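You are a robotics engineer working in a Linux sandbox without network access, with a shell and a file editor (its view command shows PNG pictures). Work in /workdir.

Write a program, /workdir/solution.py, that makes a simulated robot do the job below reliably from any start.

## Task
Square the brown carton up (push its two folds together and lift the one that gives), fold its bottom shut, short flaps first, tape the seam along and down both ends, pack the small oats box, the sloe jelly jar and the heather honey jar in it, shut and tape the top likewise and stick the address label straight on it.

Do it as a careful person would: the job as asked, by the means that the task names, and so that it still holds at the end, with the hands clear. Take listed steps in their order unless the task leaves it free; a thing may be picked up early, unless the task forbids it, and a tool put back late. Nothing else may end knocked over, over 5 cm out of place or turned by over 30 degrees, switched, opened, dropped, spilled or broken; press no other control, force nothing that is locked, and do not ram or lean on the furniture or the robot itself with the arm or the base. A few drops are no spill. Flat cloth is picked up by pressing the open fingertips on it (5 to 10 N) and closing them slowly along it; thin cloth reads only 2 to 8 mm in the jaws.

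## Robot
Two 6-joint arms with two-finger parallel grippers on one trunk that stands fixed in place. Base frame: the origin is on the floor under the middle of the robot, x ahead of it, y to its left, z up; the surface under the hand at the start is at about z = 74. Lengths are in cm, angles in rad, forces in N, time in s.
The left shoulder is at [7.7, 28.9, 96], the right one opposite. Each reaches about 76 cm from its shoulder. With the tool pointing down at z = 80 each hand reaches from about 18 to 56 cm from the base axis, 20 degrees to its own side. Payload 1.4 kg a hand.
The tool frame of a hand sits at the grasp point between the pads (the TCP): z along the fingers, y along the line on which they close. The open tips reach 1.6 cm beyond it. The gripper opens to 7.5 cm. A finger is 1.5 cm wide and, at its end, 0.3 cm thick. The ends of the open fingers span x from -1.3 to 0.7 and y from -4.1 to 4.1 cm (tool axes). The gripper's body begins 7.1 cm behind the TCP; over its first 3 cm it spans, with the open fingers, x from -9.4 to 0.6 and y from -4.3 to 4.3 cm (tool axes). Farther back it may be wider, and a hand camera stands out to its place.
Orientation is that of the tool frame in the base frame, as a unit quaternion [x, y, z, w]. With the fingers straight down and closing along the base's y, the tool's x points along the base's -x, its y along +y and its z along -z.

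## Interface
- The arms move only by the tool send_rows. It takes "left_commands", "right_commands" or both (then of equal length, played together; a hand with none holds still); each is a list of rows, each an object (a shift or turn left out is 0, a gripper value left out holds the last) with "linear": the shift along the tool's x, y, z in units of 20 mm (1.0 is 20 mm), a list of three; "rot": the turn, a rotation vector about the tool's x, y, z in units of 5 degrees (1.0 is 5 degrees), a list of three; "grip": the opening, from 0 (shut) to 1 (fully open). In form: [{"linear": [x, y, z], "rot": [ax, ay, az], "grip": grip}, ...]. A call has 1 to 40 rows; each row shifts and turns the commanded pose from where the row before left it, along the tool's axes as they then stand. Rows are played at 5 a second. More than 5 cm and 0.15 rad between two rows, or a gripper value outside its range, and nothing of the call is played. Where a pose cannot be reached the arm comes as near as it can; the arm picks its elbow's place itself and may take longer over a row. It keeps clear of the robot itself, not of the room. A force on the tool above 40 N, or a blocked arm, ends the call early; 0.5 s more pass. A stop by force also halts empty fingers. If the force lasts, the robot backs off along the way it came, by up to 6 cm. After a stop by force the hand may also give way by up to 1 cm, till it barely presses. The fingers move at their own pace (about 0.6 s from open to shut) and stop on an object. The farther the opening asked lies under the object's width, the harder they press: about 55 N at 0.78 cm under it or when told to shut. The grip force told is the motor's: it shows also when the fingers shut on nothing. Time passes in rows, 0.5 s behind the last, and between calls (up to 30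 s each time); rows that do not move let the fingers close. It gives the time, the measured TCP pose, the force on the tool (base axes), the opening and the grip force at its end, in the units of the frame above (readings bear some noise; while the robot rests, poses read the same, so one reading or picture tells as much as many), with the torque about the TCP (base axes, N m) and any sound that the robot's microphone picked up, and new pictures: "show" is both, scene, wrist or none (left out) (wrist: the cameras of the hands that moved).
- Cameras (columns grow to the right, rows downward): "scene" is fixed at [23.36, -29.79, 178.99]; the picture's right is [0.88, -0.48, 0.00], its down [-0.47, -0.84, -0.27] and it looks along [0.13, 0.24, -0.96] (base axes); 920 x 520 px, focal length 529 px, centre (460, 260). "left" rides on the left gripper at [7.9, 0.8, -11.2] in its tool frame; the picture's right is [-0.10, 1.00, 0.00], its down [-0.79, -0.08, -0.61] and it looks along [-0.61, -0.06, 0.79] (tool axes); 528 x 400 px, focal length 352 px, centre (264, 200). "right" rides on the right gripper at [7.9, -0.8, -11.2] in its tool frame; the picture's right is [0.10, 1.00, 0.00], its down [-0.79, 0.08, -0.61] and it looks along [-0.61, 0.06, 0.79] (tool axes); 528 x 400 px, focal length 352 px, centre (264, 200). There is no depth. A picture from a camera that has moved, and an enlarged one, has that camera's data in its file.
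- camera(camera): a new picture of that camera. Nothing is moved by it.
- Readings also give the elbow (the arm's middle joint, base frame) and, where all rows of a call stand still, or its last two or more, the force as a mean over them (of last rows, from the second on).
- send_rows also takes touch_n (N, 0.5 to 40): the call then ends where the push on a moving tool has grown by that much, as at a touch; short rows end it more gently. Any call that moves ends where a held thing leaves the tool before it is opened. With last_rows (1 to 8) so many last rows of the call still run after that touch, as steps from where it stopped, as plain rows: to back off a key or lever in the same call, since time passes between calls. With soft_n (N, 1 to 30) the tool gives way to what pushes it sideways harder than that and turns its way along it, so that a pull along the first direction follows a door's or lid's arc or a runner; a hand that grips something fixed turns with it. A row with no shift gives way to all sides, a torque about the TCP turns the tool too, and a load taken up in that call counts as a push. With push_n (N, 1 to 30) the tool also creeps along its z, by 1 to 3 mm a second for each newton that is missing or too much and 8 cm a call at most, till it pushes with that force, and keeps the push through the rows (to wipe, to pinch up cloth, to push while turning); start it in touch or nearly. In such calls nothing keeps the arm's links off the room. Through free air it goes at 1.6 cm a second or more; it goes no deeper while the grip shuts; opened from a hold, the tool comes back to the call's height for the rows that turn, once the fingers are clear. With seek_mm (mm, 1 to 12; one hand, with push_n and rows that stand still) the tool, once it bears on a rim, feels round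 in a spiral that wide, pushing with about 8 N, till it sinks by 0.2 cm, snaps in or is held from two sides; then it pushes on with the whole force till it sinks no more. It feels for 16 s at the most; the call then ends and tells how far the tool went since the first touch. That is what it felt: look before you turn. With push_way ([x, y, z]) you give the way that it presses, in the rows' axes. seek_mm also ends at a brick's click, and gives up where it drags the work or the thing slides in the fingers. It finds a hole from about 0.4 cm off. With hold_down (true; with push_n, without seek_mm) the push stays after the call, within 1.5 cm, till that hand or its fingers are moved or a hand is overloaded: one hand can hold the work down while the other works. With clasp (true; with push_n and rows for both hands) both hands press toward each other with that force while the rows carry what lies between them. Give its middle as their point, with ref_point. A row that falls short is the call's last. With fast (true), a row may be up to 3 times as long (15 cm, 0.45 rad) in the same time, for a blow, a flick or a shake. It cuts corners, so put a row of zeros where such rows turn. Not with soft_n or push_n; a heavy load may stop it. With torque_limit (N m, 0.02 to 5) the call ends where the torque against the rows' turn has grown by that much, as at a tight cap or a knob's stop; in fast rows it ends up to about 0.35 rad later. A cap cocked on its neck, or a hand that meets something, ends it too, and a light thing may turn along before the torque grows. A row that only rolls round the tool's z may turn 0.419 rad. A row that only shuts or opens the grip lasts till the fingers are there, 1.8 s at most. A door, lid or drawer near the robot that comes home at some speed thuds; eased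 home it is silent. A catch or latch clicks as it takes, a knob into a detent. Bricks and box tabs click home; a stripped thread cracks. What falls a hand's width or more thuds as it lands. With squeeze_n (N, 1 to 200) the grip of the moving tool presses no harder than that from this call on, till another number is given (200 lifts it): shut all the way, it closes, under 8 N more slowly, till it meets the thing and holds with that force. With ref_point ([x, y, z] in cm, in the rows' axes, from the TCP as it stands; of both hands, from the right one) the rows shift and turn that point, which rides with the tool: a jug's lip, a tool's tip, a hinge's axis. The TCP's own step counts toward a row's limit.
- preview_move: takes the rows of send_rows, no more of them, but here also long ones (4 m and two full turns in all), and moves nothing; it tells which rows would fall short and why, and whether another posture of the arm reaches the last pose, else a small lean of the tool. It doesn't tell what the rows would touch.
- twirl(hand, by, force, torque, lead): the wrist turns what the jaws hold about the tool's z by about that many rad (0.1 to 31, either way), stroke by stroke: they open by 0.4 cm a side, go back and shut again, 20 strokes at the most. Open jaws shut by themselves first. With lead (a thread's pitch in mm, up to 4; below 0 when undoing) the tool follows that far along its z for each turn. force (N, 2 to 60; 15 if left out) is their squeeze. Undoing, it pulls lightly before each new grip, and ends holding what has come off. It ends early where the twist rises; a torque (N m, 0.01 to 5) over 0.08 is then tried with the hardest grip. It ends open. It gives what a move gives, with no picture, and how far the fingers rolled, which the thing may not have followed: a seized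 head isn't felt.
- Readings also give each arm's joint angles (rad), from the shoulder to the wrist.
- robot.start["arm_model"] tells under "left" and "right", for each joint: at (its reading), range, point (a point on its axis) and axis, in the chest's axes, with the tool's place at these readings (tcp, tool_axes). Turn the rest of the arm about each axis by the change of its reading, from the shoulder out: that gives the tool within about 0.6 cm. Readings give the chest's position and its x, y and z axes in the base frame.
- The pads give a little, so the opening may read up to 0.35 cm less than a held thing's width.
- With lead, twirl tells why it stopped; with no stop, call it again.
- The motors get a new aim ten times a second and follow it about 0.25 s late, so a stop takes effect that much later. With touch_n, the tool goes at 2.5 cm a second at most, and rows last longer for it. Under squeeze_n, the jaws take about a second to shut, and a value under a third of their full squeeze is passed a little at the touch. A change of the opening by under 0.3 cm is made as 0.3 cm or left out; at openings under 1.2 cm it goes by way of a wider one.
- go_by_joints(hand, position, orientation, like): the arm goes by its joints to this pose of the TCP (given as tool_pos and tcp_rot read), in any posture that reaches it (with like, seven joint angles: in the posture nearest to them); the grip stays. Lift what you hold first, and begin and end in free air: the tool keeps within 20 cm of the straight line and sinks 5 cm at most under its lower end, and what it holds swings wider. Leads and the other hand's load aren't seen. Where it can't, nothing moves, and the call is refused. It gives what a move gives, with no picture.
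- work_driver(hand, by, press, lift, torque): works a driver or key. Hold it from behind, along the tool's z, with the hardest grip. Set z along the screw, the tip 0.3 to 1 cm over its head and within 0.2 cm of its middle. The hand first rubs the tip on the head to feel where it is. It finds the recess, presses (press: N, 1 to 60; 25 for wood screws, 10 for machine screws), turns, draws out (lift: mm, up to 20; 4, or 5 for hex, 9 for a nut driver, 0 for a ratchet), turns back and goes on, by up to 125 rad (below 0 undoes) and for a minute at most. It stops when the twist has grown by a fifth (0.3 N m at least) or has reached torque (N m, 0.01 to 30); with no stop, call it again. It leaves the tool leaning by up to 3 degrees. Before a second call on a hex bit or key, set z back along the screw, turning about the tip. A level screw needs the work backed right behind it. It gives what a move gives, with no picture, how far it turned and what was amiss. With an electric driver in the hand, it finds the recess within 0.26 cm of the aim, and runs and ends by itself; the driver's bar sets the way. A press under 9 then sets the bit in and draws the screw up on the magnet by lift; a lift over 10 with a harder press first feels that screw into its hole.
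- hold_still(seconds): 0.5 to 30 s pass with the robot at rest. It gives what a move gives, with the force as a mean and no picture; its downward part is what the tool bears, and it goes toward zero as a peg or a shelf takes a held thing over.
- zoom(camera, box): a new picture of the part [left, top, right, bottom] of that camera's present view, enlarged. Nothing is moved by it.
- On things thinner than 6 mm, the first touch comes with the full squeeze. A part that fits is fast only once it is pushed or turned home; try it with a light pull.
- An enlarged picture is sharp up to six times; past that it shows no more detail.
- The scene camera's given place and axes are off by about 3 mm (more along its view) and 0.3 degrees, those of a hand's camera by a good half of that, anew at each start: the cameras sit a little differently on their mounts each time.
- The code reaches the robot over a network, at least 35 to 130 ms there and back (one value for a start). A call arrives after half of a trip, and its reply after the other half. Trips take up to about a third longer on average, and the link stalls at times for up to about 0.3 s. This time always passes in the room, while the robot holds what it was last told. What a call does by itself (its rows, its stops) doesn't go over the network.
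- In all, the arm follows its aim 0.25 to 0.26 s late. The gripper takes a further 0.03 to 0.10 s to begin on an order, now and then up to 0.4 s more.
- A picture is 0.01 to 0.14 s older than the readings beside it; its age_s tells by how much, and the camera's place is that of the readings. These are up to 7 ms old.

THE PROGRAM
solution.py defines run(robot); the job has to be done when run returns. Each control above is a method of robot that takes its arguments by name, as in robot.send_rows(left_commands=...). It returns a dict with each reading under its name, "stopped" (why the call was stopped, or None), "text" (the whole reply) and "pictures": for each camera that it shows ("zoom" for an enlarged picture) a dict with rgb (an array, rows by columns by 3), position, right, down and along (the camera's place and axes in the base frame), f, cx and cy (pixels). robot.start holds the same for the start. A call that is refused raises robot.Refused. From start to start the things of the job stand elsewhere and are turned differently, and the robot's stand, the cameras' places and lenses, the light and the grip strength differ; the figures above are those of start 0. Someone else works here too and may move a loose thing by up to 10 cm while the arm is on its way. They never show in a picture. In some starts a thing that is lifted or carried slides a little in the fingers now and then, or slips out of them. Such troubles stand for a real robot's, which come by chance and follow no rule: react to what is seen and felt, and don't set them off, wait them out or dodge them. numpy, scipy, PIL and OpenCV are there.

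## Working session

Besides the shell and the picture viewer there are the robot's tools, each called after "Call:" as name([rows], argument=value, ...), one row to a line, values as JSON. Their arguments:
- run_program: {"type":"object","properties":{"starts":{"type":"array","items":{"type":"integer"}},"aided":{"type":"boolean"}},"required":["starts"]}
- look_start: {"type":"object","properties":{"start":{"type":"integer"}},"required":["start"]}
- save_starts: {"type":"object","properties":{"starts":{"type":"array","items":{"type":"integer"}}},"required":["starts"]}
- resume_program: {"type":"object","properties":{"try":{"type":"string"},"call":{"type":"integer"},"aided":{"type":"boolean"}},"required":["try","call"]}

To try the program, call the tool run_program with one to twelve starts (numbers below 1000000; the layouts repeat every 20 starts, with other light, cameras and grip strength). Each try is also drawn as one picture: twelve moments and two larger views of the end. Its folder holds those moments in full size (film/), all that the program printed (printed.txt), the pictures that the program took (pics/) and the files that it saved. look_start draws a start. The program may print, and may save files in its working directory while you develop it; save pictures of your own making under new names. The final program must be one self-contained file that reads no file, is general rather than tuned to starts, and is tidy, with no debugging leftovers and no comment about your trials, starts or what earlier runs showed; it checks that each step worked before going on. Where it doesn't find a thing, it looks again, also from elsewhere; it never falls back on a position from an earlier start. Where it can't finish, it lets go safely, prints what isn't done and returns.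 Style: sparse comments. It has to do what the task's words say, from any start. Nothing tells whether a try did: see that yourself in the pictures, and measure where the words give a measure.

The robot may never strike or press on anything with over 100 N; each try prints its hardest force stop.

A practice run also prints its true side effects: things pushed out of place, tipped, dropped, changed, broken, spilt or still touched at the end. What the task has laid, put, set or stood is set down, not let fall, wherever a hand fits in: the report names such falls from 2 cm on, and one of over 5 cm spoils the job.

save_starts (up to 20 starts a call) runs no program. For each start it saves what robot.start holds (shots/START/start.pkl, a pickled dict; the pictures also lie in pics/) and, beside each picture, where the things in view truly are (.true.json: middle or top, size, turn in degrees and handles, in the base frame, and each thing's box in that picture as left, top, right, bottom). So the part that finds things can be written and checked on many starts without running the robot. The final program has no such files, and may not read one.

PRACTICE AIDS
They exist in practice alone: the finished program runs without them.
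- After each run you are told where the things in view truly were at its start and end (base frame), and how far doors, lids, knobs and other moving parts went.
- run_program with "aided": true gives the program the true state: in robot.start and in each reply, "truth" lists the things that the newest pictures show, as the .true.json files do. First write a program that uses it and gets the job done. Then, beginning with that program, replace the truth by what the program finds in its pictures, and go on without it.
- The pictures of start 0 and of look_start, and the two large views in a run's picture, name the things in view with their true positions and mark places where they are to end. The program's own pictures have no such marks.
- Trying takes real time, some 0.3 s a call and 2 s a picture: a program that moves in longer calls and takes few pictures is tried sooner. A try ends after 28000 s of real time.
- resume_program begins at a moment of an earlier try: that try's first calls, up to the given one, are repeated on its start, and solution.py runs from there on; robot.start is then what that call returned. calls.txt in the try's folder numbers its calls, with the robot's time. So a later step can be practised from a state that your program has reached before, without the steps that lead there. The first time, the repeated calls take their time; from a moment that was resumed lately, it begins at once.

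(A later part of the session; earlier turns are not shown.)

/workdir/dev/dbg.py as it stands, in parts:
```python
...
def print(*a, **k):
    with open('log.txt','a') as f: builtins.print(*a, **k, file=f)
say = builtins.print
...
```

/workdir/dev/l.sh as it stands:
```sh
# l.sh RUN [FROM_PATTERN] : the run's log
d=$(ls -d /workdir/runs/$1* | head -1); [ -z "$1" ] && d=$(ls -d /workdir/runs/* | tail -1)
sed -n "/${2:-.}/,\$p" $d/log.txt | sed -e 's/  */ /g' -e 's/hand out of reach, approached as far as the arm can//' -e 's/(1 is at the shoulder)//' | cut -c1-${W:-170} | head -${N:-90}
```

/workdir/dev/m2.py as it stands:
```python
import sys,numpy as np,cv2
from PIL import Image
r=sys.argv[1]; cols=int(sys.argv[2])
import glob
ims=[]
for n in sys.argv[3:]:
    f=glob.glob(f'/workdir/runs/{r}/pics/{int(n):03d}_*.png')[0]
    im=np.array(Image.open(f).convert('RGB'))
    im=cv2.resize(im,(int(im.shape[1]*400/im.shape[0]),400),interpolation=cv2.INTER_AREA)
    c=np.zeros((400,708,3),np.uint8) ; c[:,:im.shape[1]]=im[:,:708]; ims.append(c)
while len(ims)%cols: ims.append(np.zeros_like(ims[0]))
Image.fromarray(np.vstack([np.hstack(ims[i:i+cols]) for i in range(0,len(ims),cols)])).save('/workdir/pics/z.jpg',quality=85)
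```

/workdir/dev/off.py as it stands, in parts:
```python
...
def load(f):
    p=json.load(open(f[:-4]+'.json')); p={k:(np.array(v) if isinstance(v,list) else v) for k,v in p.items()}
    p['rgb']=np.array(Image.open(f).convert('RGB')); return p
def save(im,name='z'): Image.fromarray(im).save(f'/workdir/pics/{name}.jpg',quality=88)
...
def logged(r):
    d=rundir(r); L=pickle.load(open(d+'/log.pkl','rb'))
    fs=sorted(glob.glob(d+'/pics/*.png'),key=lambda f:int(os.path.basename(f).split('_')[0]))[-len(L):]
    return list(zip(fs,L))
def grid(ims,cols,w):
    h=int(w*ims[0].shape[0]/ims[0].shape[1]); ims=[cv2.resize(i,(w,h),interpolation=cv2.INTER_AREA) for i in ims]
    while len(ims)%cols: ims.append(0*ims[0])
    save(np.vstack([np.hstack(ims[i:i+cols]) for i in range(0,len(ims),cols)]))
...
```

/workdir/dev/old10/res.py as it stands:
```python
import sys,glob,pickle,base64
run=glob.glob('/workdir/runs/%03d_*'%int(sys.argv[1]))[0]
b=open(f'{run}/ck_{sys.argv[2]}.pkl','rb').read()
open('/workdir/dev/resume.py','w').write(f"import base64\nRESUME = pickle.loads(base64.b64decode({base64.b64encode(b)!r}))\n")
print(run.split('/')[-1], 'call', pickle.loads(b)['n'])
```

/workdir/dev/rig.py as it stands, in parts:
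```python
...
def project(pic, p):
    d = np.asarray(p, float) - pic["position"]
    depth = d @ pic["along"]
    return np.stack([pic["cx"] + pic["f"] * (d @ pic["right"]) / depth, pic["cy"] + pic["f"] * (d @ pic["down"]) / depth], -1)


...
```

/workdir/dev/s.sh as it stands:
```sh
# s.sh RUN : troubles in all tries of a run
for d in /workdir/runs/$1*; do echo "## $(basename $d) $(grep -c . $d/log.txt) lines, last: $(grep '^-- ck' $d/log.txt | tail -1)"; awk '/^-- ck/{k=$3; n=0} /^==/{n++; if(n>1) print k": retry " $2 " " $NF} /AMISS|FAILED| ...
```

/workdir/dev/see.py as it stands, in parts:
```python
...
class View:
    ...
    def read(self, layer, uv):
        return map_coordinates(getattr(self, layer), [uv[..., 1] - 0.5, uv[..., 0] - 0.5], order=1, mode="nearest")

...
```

```bash
cd /workdir/dev; N=7 W=135 ./s.sh 148; echo; N=40 W=150 ./l.sh 148_start126 "take gun"
```

```text
## 148_start126 127 lines, last: -- ck 6 call 176 real 378
3: ! tight way 0.0 ('right', 'stand:2.0')
6: ! stop 273.2 ["rightan: row 1 (row 1: the arm can't take that pose from this posture; short by 0.0 cm and 0.052 rad)"]
6: ! stop 319.4 stopped in row 28 (right hand): the held thing left the tool; the commanded pose is now the measured one []
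6: ~ ['heard: thud']
6: AMISS stopped in row 28 (right hand): the held thing left the tool; the commanded pose is now the measured
6: retry shut_long t325
6:FAILED the gun was not found again
## 148_start129 403 lines, last: -- ck 19 call 784 real 1719
5: retry shut_short t262
12: ! tight way 0.2 ('left', 'reach:1.7')
13: ! tight way 0.3 ('left', 'reach:1.7')
14: ! tight way 0.3 ('left', 'reach:1.7')
14: ! tight way 0.1 ('left', 'reach:1.7')
16: ! tight way 1.2 ('left', 'stand:-0.1')
16: ! stop 811.1 ["rightan: row 1 (row 1: the arm can't take that pose from this posture; short by 0.0 cm and 0.07 rad)"]
## 148_start130 393 lines, last: -- ck 19 call 766 real 1753
2: ! stop 146.6 ["rightan: row 2 (row 2: BODY; short by 0.5 cm and 0.017 rad)"]
2: ! stop 147.4 ["rightan: row 1 (row 1: BODY; short by 1.9 cm and 0.052 rad)"]
2: retry open_up t154
3: ! stop 236.7 stopped in row 6 (right hand): the held thing left the tool; the commanded pose is now the measured one []
3: AMISS stopped in row 6 (right hand): the held thing left the tool; the commanded pose is now the measured 
3: retry raise_tube t244
6: ! tight way 1.2 ('left', 'stand:-0.2')
## 148_start131 396 lines, last: -- ck 19 call 777 real 1716
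6: ! stop 296.1 ["rightan: row 1 (row 1: the arm can't take that pose from this posture; short by 0.0 cm and 0.07 rad)"]
7: ! tight way 0.1 ('left', 'j3:1.8') ('right', 'b(35,-16):2.1')
7: ! tight way 0.1 ('left', 'stand:1.8') ('right', 'b(40,-15):2.2')
12: ! tight way 0.4 ('left', 'reach:1.1')
13: ! stop 626.4 stopped in row 5 (left hand): the held thing left the tool; the commanded pose is now the measured one []
13: AMISS stopped in row 5 (left hand): the held thing left the tool; the commanded pose is now the measured o
13: retry pack t635
## 148_start132 403 lines, last: -- ck 19 call 796 real 1791
1: retry prepare t97
1: ! tight way 0.1 ('left', 'b(57,17):-0.6')
3: ! stop 191.3 stopped in row 6 (right hand): the held thing left the tool; the commanded pose is now the measured one []
3: AMISS stopped in row 6 (right hand): the held thing left the tool; the commanded pose is now the measured 
3: retry raise_tube t199
6: ! stop 330.9 ["rightan: row 1 (row 1: the arm can't take that pose from this posture; short by 0.0 cm and 0.052 rad)"]
6: wide search 0.33550605 0.2832849445963055
## 148_start133 363 lines, last: -- ck 19 call 704 real 1613
1: ! tight way 0.3 ('left', 'b(50,17):1.7')
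1: ! tight way 0.4 ('left', 'reach:1.6')
12: ! tight way 0.2 ('left', 'reach:1.6')
13: ! tight way 0.4 ('left', 'reach:1.6')
16: ! tight way 1.0 ('left', 'b(27,-10):0.7')
16: ! stop 815.1 stopped in row 7 (right hand): the held thing left the tool; the commanded pose is now the measured one []
16: AMISS stopped in row 7 (right hand): the held thing left the tool; the commanded pose is now the measured 
## 148_start134 349 lines, last: -- ck 19 call 676 real 1530
7: ! tight way 0.6 ('left', 'b(40,-10):1.4') ('right', 'reach:1.5')
12: ! tight way 0.1 ('left', 'reach:1.4')
13: ! stop 601.5 stopped in row 5 (left hand): the held thing left the tool; the commanded pose is now the measured one []
13: AMISS stopped in row 5 (left hand): the held thing left the tool; the commanded pose is now the measured o
13: retry pack t608
13: ! tight way 0.6 ('left', 'reach:1.4')
14: ! tight way 0.6 ('left', 'reach:1.0')
## 148_start135 471 lines, last: -- ck 19 call 993 real 1951
6: wide search 0.27319592 0.15966131149704385
6: AMISS the carton is not where or as it should be
6: retry shut_long t291
6: wide search 0.5127693 0.11651810931753398
6: wide search 0.28968593 0.2268900371329491
6: AMISS the carton is not where or as it should be
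6: retry shut_long t367
## 148_start137 355 lines, last: -- ck 19 call 681 real 1536
3: ! tight way 0.4 ('right', 'self:1.3')
6: ! stop 275.5 ["rightan: row 1 (row 1: the arm can't take that pose from this posture; short by 0.0 cm and 0.07 rad)"]
12: ! tight way 0.6 ('left', 'reach:1.4')
13: ! tight way 0.6 ('left', 'reach:1.4')
14: ! tight way 0.6 ('left', 'reach:1.4')
14: ! tight way 0.5 ('left', 'reach:1.4')
15: ! tight way 0.2 ('left', 'reach:1.8')
## 148_start138 211 lines, last: -- ck 6 call 198 real 372
1: AMISS the hand does not get down to the oats
1: retry prepare t74
1: retry prepare t89
6: ! stop 308.8 stopped in row 27 (right hand): the held thing left the tool; the commanded pose is now the measured one []
6: ~ ['heard: thud']
6: AMISS stopped in row 27 (right hand): the held thing left the tool; the commanded pose is now the measured
6: retry shut_long t314
## 148_start140 334 lines, last: -- ck 19 call 634 real 1413
13: ! tight way 0.5 ('left', 'reach:1.5')
14: ! tight way 0.5 ('left', 'reach:1.5')
16: ! tight way 0.1 ('left', 'b(29,-14):0.8')
## 148_start144 353 lines, last: -- ck 19 call 689 real 1542
1: AMISS the sloe is not in the jaws
1: retry prepare t60
10: ! tight way 0.5 ('left', 'stand:1.2') ('right', 'b(43,-23):2.5')
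13: ! tight way 0.4 ('left', 'reach:1.6')
14: ! tight way 0.8 ('left', 'stand:1.2')
14: ! tight way 0.1 ('left', 'stand:1.3')

 take gun 2.0
 found gun k0 0.70 true[ 30.3 -54.8 76.9] yaw18.0 tilt0 err[-0.5 -0.2] 0
 [310.2] gripped | r [ 34.2 -53.7 76.1] e[ 0.3 -0.4 0.7] r1.6 F[-2 0 3] w2.17
 ! stop 319.4 stopped in row 28 (right hand): the held thing left the tool; the commanded pose is now the measured one []
 ~ ['heard: thud']
 AMISS stopped in row 28 (right hand): the held thing left the tool; the commanded pose is now the measured
== shut_long () t325
 look#95 slr [0.65 0.63 0.61 0.57] d0.09 o[ 38.9 -12.9 86.6] yaw-78 th88 err[-0.5 0.1] 0 th-0 flaps 53 53 90 90 / 57 50 88 89
 hold 2.0
 held shut [ 0.56 -0.88 0.66]
 look#98 slr [0.57] d0.14 o[ 38.9 -12.9 86.6] yaw-78 th88 err[-0.2 0.1] 2 th0 flaps 90 90 90 90 / 90 90 90 90
 stands front 0 1 0.15
 stands front 15 2 0.02
 stands front 30 0 0.0
 stands front 42 0 0.0
 stands back 0 26 0.19
 stands back 15 16 0.21
 stands back 30 16 0.08
 stands back 42 15 0.0
 take gun 2.0
FAILED the gun was not found again
```

```bash
cd /workdir/dev; N=60 W=170 ./l.sh 148_start138 "take gun"
```

```text
 take gun 2.0
 found gun k0 0.34 true[ 32.1 -61.5 76.9] yaw19.0 tilt0 err[ 0.4 -0.6] 1
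 [299.9] gripped | r [ 36.8 -60.4 76. ] e[ 0.2 -0.5 0.2] r0.8 F[ 0 -1 2] w2.19
 ! stop 308.8 stopped in row 27 (right hand): the held thing left the tool; the commanded pose is now the measured one []
 ~ ['heard: thud']
 AMISS stopped in row 27 (right hand): the held thing left the tool; the commanded pose is now the measured
== shut_long () t314
 look#113 slr [0.66 0.66 0.61 0.64] d0.08 o[ 38. -13.6 86.6] yaw-79 th87 err[0.3 0.1] 2 th1 flaps 53 53 91 90 / 54 97 90 90
 hold 2.0
 held shut [ 0.74 -0.66 0.1 ]
 look#116 slr [0.73] d0.12 o[ 38.2 -13.5 86.6] yaw-79 th87 err[0.1 0.1] 1 th1 flaps 90 90 91 90 / 90 90 90 90
 stands front 0 5 0.22
 stands front 15 1 0.94
 stands front 30 0 0.0
 stands front 42 0 0.0
 stands back 0 25 0.01
 stands back 15 10 0.02
 stands back 30 10 0.08
 stands back 42 9 0.19
 take gun 2.0
 ! stop 328.1 stopped in row 25 (right hand): the force on the tool passed its limit at 40 N (the readings are from after th []
 AMISS stopped in row 25 (right hand): the force on the tool passed its limit at 40 N (the readings are fro
== shut_long () t337
 look#119 slr [0.67 0.65 0.67 0.65] d0.09 o[ 37.9 -13.7 86.6] yaw-77 th87 err[0.4 0.3] 2 th-0 flaps 53 53 91 90 / 61 58 92 90
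 hold 2.0
 held shut [ 0.12 -0.83 0.12]
 look#122 slr [0.68] d0.12 o[ 38. -13.7 86.6] yaw-77 th88 err[0.1 0.1] 1 th1 flaps 90 89 91 90 / 90 90 90 90
 take gun 2.0
 found gun k3 0.13 true[ 47.8 -67.8 77.2] yaw97.0 tilt90 err[0.2 0.6] -9
 take gun -28.5
 found gun k0 0.14 true[ 47.8 -67.8 77.2] yaw97.0 tilt90 err[1. 1.6] -8
 [368.8] gripped | r [ 48.5 -61.5 76.3] e[ 0.2 -1. 2.2] r1.9 F[ 0 -2 6] w4.76
 AMISS the gun is not in the jaws
 ! tight way 0.9 ('left', 'b(41,-13):4.9') ('right', 'reach:1.1')
== shut_long () t401
 look#137 slr [0.69 0.68 0.67 0.61] d0.08 o[ 37.7 -13.5 86.6] yaw-77 th87 err[0.3 0.2] 2 th0 flaps 53 53 91 90 / 55 57 92 89
 hold 2.0
 held shut [ 0.34 -0.55 0.07]
 look#140 slr [0.68] d0.12 o[ 37.8 -13.5 86.6] yaw-77 th88 err[0. 0.1] 1 th1 flaps 90 89 91 90 / 90 90 90 90
 take gun -28.4
 found gun k0 0.13 true[ 47.8 -67.5 77.2] yaw98.0 tilt90 err[0.9 1.5] -8
 [421.4] gripped | r [ 48.3 -61.3 76.3] e[ 0.2 -1.1 1.9] r2.0 F[ 0 -3 6] w4.77
 AMISS the gun is not in the jaws
 ! tight way 0.5 ('left', 'b(41,-12):4.7') ('right', 'reach:1.0')
== shut_long () t451
 look#145 slr [0.68 0.68 0.64 0.6 ] d0.08 o[ 37.4 -13.4 86.6] yaw-77 th87 err[0.4 0.1] 2 th0 flaps 53 53 91 90 / 55 57 92 89
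 hold 2.0
 held shut [ 0.31 -0.51 0.07]
 look#148 slr [0.69] d0.13 o[ 37.5 -13.4 86.6] yaw-77 th87 err[0.1 0.1] 1 th1 flaps 90 90 91 90 / 90 90 90 90
 take gun -27.7
 found gun k0 0.14 true[ 51.2 -67.5 77.2] yaw110.0 tilt90 err[0.4 1.7] -8
 take gun -36.8
 ! tight way 0.1 ('right', 'reach:1.0')
 found gun k0 0.15 true[ 51.2 -67.5 77.2] yaw110.0 tilt90 err[0.5 1.8] -7
 [482.3] gripped | r [ 50.4 -61.2 76.3] e[ 0.4 -0.9 2.5] r1.9 F[-5 3 6] w4.75
 AMISS the gun is not in the jaws
 ! tight way 0.2 ('left', 'b(41,-12):4.7') ('right', 'reach:1.1')
== shut_long () t516
 look#155 slr [0.69 0.67 0.63 0.6 ] d0.08 o[ 37.1 -13.2 86.6] yaw-77 th87 err[0.3 0.2] 2 th1 flaps 53 53 91 90 / 55 57 92 89
 hold 2.0
```

```bash
cd /workdir/dev; cat > t21.py <<'E'
import re,glob
for d in sorted(glob.glob('/workdir/runs/1[2-4]?_start*')):
    try: L=open(d+'/log.txt').read().split('\n')
    except: continue
    if not L[0].startswith(('-- ck 0','   ')): continue
    g=None;name='';out=[]
    for i,l in enumerate(L):
        if l.startswith('-- ck'): ck=l.split()[2]; g=None; name='carton'
        m=re.match(r'\s+take (\w+)',l)
        if m: name=m[1]
        m=re.match(r'\s+\[([\d.]+)\] gripped',l)
        if m: g=float(m[1])
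        m=re.match(r'\s+! stop ([\d.]+) stopped in row (\d+).*left the tool',l)
        if m: out.append(f"ck{ck} {name} row{m[2]} +{float(m[1])-g if g else 0:.1f}{' thud' if 'thud' in L[i+1] else ''}")
    if out: print(d[14:],*out,sep=' | ')
E
python3 t21.py; python3 - <<'E'
from PIL import Image
import glob
ims=[]
for r in ('148_start126','148_start138'):
    fs=sorted(glob.glob(f'/workdir/runs/{r}/pics/*.png'),key=lambda f:int(f.split('/')[-1].split('_')[0]))
    print(r,[f.split('/')[-1] for f in fs[-16:]] if '126' in r else [f.split('/')[-1] for f in fs[110:137]])
E
```

```text
125_start61 | ck4 carton row8 +0.0 | ck4 carton row11 +0.0
125_start71 | ck4 carton row10 +0.0
125_start76 | ck3 carton row6 +0.0
137_start84 | ck5 carton row9 +0.0
140_start80 | ck12 oats row5 +2.5
140_start81 | ck16 gun row17 +6.4 thud
140_start84 | ck1 oats row5 +2.2 | ck1 oats row1 +2.7
140_start86 | ck8 gun row25 +39.2 thud | ck14 honey row5 +1.9
143_start101 | ck14 honey row5 +12.2 thud
143_start102 | ck1 sloe row5 +2.0
143_start105 | ck13 sloe row5 +2.9
143_start116 | ck1 oats row1 +3.2 | ck6 gun row7 +2.8
143_start117 | ck6 gun row4 +3.8
148_start126 | ck6 gun row28 +9.2 thud
148_start130 | ck3 carton row6 +0.0
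148_start131 | ck13 sloe row5 +1.7 | ck16 gun row6 +2.5
148_start132 | ck3 carton row6 +0.0
148_start133 | ck16 gun row7 +4.8
148_start134 | ck13 sloe row5 +3.0
148_start138 | ck6 gun row27 +8.9 thud
148_start126 ['255_zoom.png', '256_left.png', '257_right.png', '262_zoom.png', '263_left.png', '264_right.png', '266_zoom.png', '267_right.png', '270_zoom.png', '271_right.png', '273_scene.png', '274_left.png', '275_right.png', '277_scene.png', '278_left.png', '279_right.png']
148_start138 ['254_left.png', '255_right.png', '258_right.png', '269_zoom.png', '270_left.png', '271_right.png', '276_zoom.png', '277_left.png', '278_right.png', '284_zoom.png', '285_left.png', '286_right.png', '291_zoom.png', '292_left.png', '293_right.png', '296_zoom.png', '297_right.png', '299_zoom.png', '300_right.png', '302_scene.png', '303_left.png', '304_right.png', '306_scene.png', '307_left.png', '308_right.png', '310_zoom.png', '311_right.png']
```

```bash
cd /workdir/dev; python3 m2.py 148_start126 2 266 273 275 279; cp ../pics/z.jpg ../pics/z1.jpg; python3 m2.py 148_start138 2 296 302 304 310; python3 - <<'E'
from PIL import Image
a,b=Image.open('/workdir/pics/z1.jpg'),Image.open('/workdir/pics/z.jpg')
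c=Image.new('RGB',(a.width,a.height+b.height)); c.paste(a,(0,0)); c.paste(b,(0,a.height)); c.save('/workdir/pics/z.jpg',quality=85); print(c.size)
E
grep -A12 "left the tool" ../runs/140_start81/log.txt | grep -E "found gun|AMISS|FAIL" | cut -c1-140;  grep -A25 "left the tool" ../runs/140_start86/log.txt | grep -E "found gun|AMISS|FAIL" | cut -c1-140; grep -A25 "left the tool" ../runs/148_start133/log.txt | grep -E "found gun|AMISS|FAIL" | cut -c1-140
```

```text
(1416, 1600)
   AMISS stopped in row 17 (right hand): the held thing left the tool; the commanded pose is now the measured
   AMISS stopped in row 25 (right hand): the held thing left the tool; the commanded pose is now the measured
   found gun k0 0.40 true[ 32.7 -51.5  76.9] yaw-19.0 tilt0 err[-0.4 -0.6] -1
   found gun k0 0.34 true[ 32.7 -51.5  76.9] yaw-19.0 tilt0 err[-0.5 -0.7] -0
   found gun k0 0.48 true[ 30.3 -55.3  76.9] yaw18.0 tilt0 err[-0.  -0.7] 1
   AMISS stopped in row 5 (left hand): the held thing left the tool; the commanded pose is now the measured o
   AMISS stopped in row 7 (right hand): the held thing left the tool; the commanded pose is now the measured 
   found gun k0 0.70 true[ 40.5 -67.   76.9] yaw40.0 tilt0 err[ 0.5 -0.3] 1
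   found gun k0 0.62 true[ 40.5 -67.   76.9] yaw40.0 tilt0 err[ 0.7 -0.1] 1
```

View /workdir/pics/z.jpg

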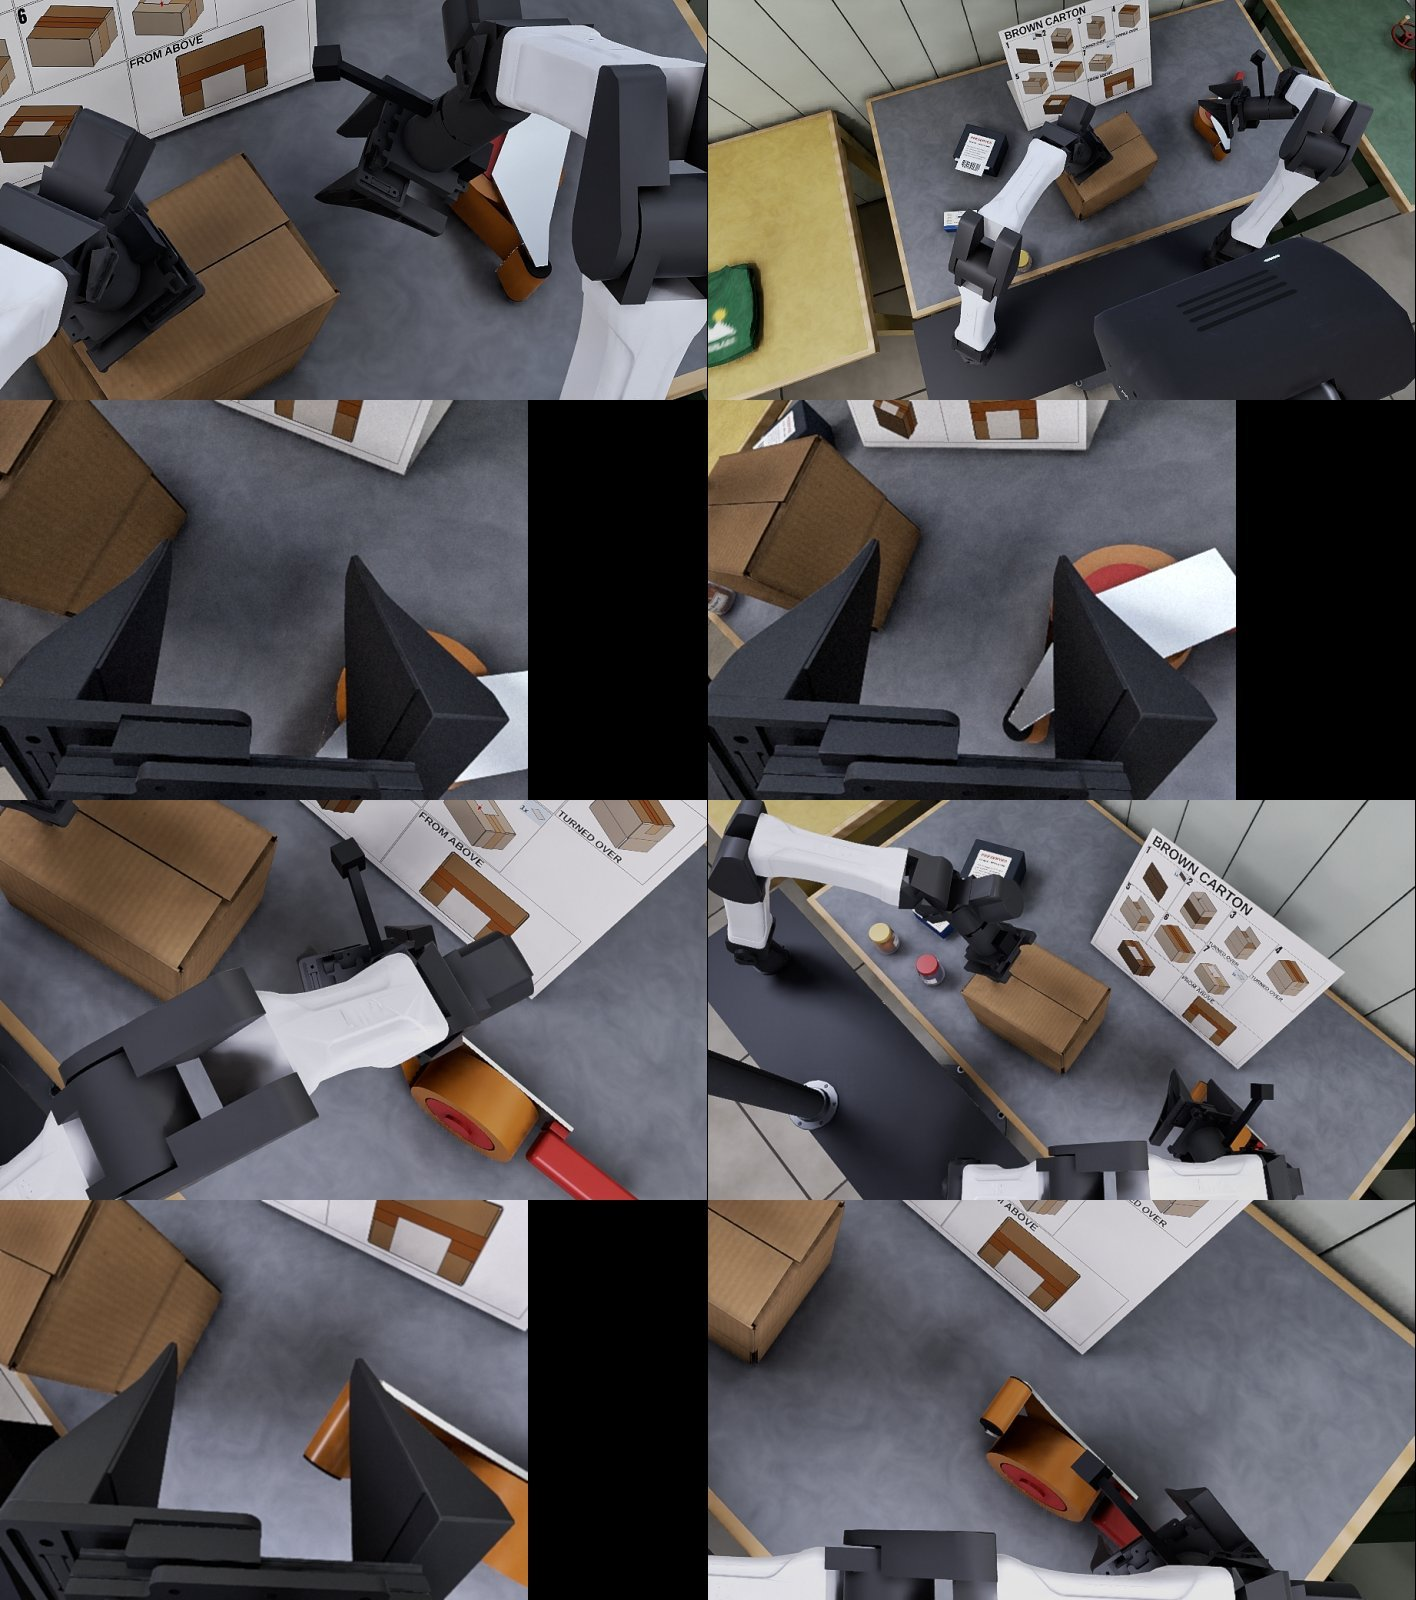

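```bash
cd /workdir/dev; cat > t22.py <<'E'
exec(open('off.py').read())
ims=[]
for r in ('148_start126','148_start138','148_start144','145_start124','148_start140','148_start133'):
    LG=logged(r)
    for f,l in LG:
        g=[t for t in l['truth'] if t['name']=='red tape gun']
        if g and l['cam']=='right':
            p=load(f); uv=project(p,g[0]['centre']); 
            if 90<uv[0]<440 and 70<uv[1]<200:
                ims.append(p['rgb'][:300]); say(r,os.path.basename(f),{k:v for k,v in g[0].items() if k not in('name',)}); break
grid(ims,3,528)
E
python3 t22.py
```

```text
148_start126 005_right.png {'centre': [38.7, -50.3, 76.9], 'size': [30.7, 12.5, 5.8], 'yaw': 18.0, 'tilt': 0, 'foot_top_z': [74.0, 79.8], 'handles': [[30.3, -54.8, 76.9]]}
148_start138 004_right.png {'centre': [40.3, -56.8, 76.9], 'size': [30.7, 12.5, 5.8], 'yaw': 19.0, 'tilt': 0, 'foot_top_z': [74.0, 79.8], 'handles': [[32.1, -61.5, 76.9]]}
148_start144 004_right.png {'centre': [41.0, -61.4, 76.9], 'size': [30.7, 12.5, 5.8], 'yaw': 31.0, 'tilt': 0, 'foot_top_z': [74.0, 79.8], 'handles': [[33.8, -67.7, 76.9]]}
145_start124 004_right.png {'centre': [41.0, -61.4, 76.9], 'size': [30.7, 12.5, 5.8], 'yaw': 31.0, 'tilt': 0, 'foot_top_z': [74.0, 79.8], 'handles': [[33.8, -67.7, 76.9]]}
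148_start140 004_right.png {'centre': [47.3, -58.9, 76.9], 'size': [30.7, 12.5, 5.8], 'yaw': -5.0, 'tilt': 0, 'foot_top_z': [74.0, 79.8], 'handles': [[37.8, -59.7, 76.9]]}
148_start133 004_right.png {'centre': [44.7, -60.5, 76.9], 'size': [30.7, 12.5, 5.8], 'yaw': 11.0, 'tilt': 0, 'foot_top_z': [74.0, 79.8], 'handles': [[35.8, -63.9, 76.9]]}
```

View /workdir/pics/z.jpg

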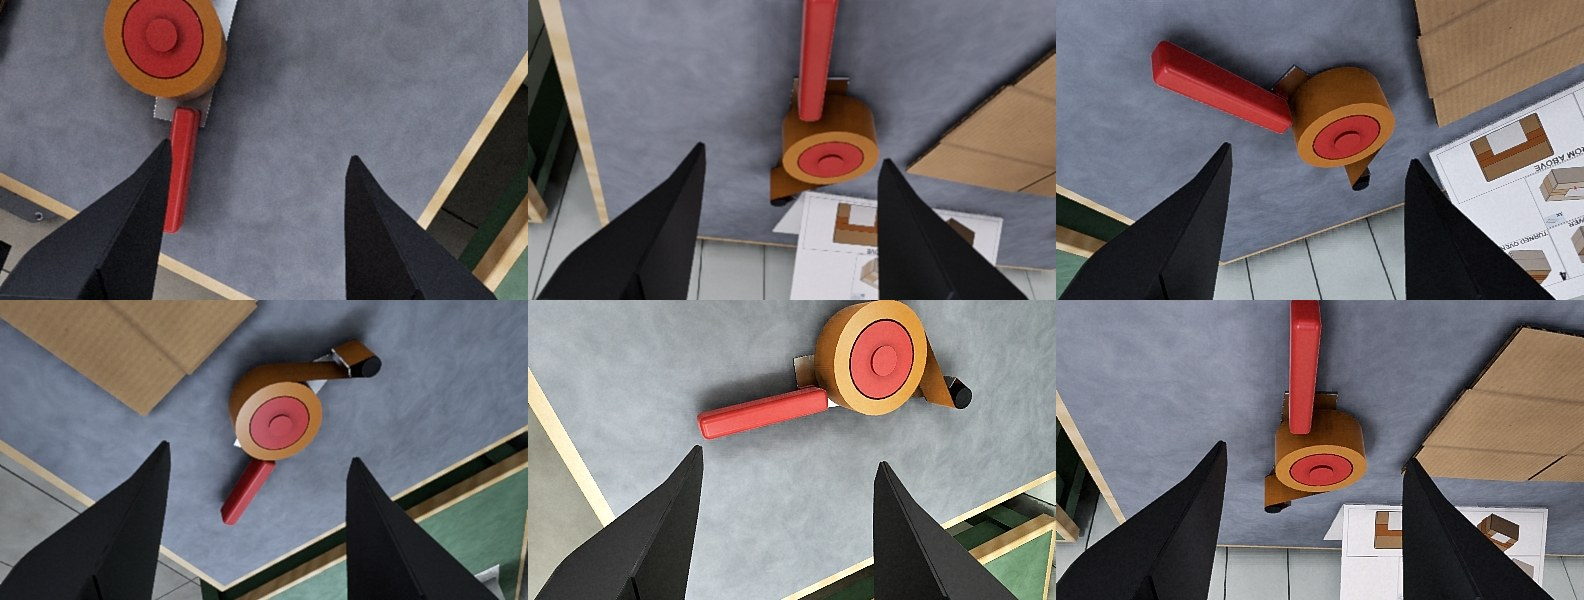

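```bash
cd /workdir/dev; sed -n 60,84p body.py; cat res.py; grep -n "homes\|cradle\|taken" s_*.py | cut -c1-140; grep -n "left the tool" ../runs/148_start126/calls.txt ../runs/148_start138/calls.txt ../runs/143_start101/calls.txt | cut -c1-200; tail -n 3 ../runs/148_start126/calls.txt | cut -c1-200
```

```text
    """Room between the two arms, whose links the robot keeps farther apart than its hands."""
    return apart(*(cloud + np.outer(cloud[:, 3] > 3.5, (0, 0, 0, 0.9)) for cloud in (one, other))) - 1.0


BODY = pose((-4, 0, 55.4)), vec(40, 80, 60)
STAND, MAST = block(pose((-4, 0, 56.5)), (44.4, 87.2, 60)), block(pose((-3, 0, 120)), (22, 26, 80))


def margin(hand, T, blocks=(), opening=0.0, load=(), worked=(), other=None):
    """Least room in cm to the joints' ends, the robot, the table and the blocks; the fingertips may touch `worked`."""
    q, room = solve(hand, T)
    if room < -0.02:
        return 30 * room
    joints = chain(hand, q)[1]
    cloud = balls(hand, T, opening, load, joints)
    return min(30 * room, clearance(cloud[:-7], [STAND, MAST, *blocks]), apart(cloud[:-12], cloud[-7:]),
               1.0 + (cloud[TIPS:, 2] - cloud[TIPS:, 3]).min() - TABLE, 1.0 + clearance(cloud[TIPS:], worked),
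               99 if other is None else between(cloud, other))


# ---------------------------------------------------------------- the carton

LONG, SHORT, BOARD, FLAP = 11.0, 7.5, 0.35, 7.5
HINGE = {"front": 5.08, "back": 5.08, "left": 4.62, "right": 4.62}

import sys,glob,pickle,base64
run=glob.glob('/workdir/runs/%s*'%(sys.argv[1] if '_' in sys.argv[1] else '%03d_'%int(sys.argv[1])))[0]
b=open(f'{run}/ck_{sys.argv[2]}.pkl','rb').read()
open('/workdir/dev/resume.py','w').write(f"import base64\nRESUME = pickle.loads(base64.b64decode({base64.b64encode(b)!r}))\n")
print(run.split('/')[-1], 'call', pickle.loads(b)['n'])
s_carry.py:71:        self.taken, self.missed = self.at(hand), []
s_job.py:41:                        self.put(hand, self.homes[self.held[hand][0]])
s_job.py:209:        self.homes, self.packed = dict(self.places), []
s_tape.py:12:    cradle = None
s_tape.py:23:        found = self.taken @ inv(GRIP)
s_tape.py:24:        if self.cradle is None or gap(found, self.cradle)[0] > 2.5:
s_tape.py:25:            self.cradle = found
s_tape.py:28:        self.put("right", (*self.cradle[:2, 3], azimuth(self.cradle[:3, 0])))
242 346.9 s camera
243 347.0 s camera
244 347.1 s camera
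```

```bash
cd /workdir/dev; wc -l *.py | tail -50; cat b.sh
```

```text
     5 o3.py
    38 off.py
    18 p1.py
     8 pt2.py
    27 ptools.py
    17 rel.py
     5 res.py
     2 resume.py
   165 rig.py
    38 s1.py
    19 s2.py
    28 s3.py
    23 s4.py
     7 s5.py
    32 s6.py
   110 s_carry.py
   305 s_flaps.py
   217 s_job.py
   121 s_label.py
   264 s_look.py
    13 s_main.py
   207 s_open.py
   117 s_pack.py
   180 s_tape.py
   251 see.py
    19 t1.py
    10 t10.py
    13 t11.py
    10 t12.py
     6 t13.py
    13 t14.py
    12 t15.py
     5 t16.py
    22 t17.py
    14 t18.py
    16 t19.py
    19 t2.py
    10 t20.py
    15 t21.py
    11 t22.py
    11 t3.py
    11 t4.py
     6 t5.py
    14 t6.py
    20 t7.py
    25 t8.py
    26 t9.py
    24 tools.py
    16 v1.py
  4372 total
# b.sh UNTIL [RUN CK]
cd /workdir/dev; [ -n "$2" ] && python3 res.py $2 $3
echo -e "\ndef run(robot):\n    global PEEK; PEEK=${PEEK:-False}; TRIES.update(${TRIES:+tries=$TRIES})\n    drive(robot, $1)" > main_dev.py
cat kin.py rig.py body.py job.py see.py s_look.py s_open.py s_flaps.py s_carry.py s_tape.py s_pack.py s_label.py s_job.py dbg.py $([ -n "$2" ] && echo resume.py) ${MAIN:-main_dev.py} > ../solution.py; python3 -m py_compile ../solution.py && python3 lint.py ../solution.py && echo built
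```

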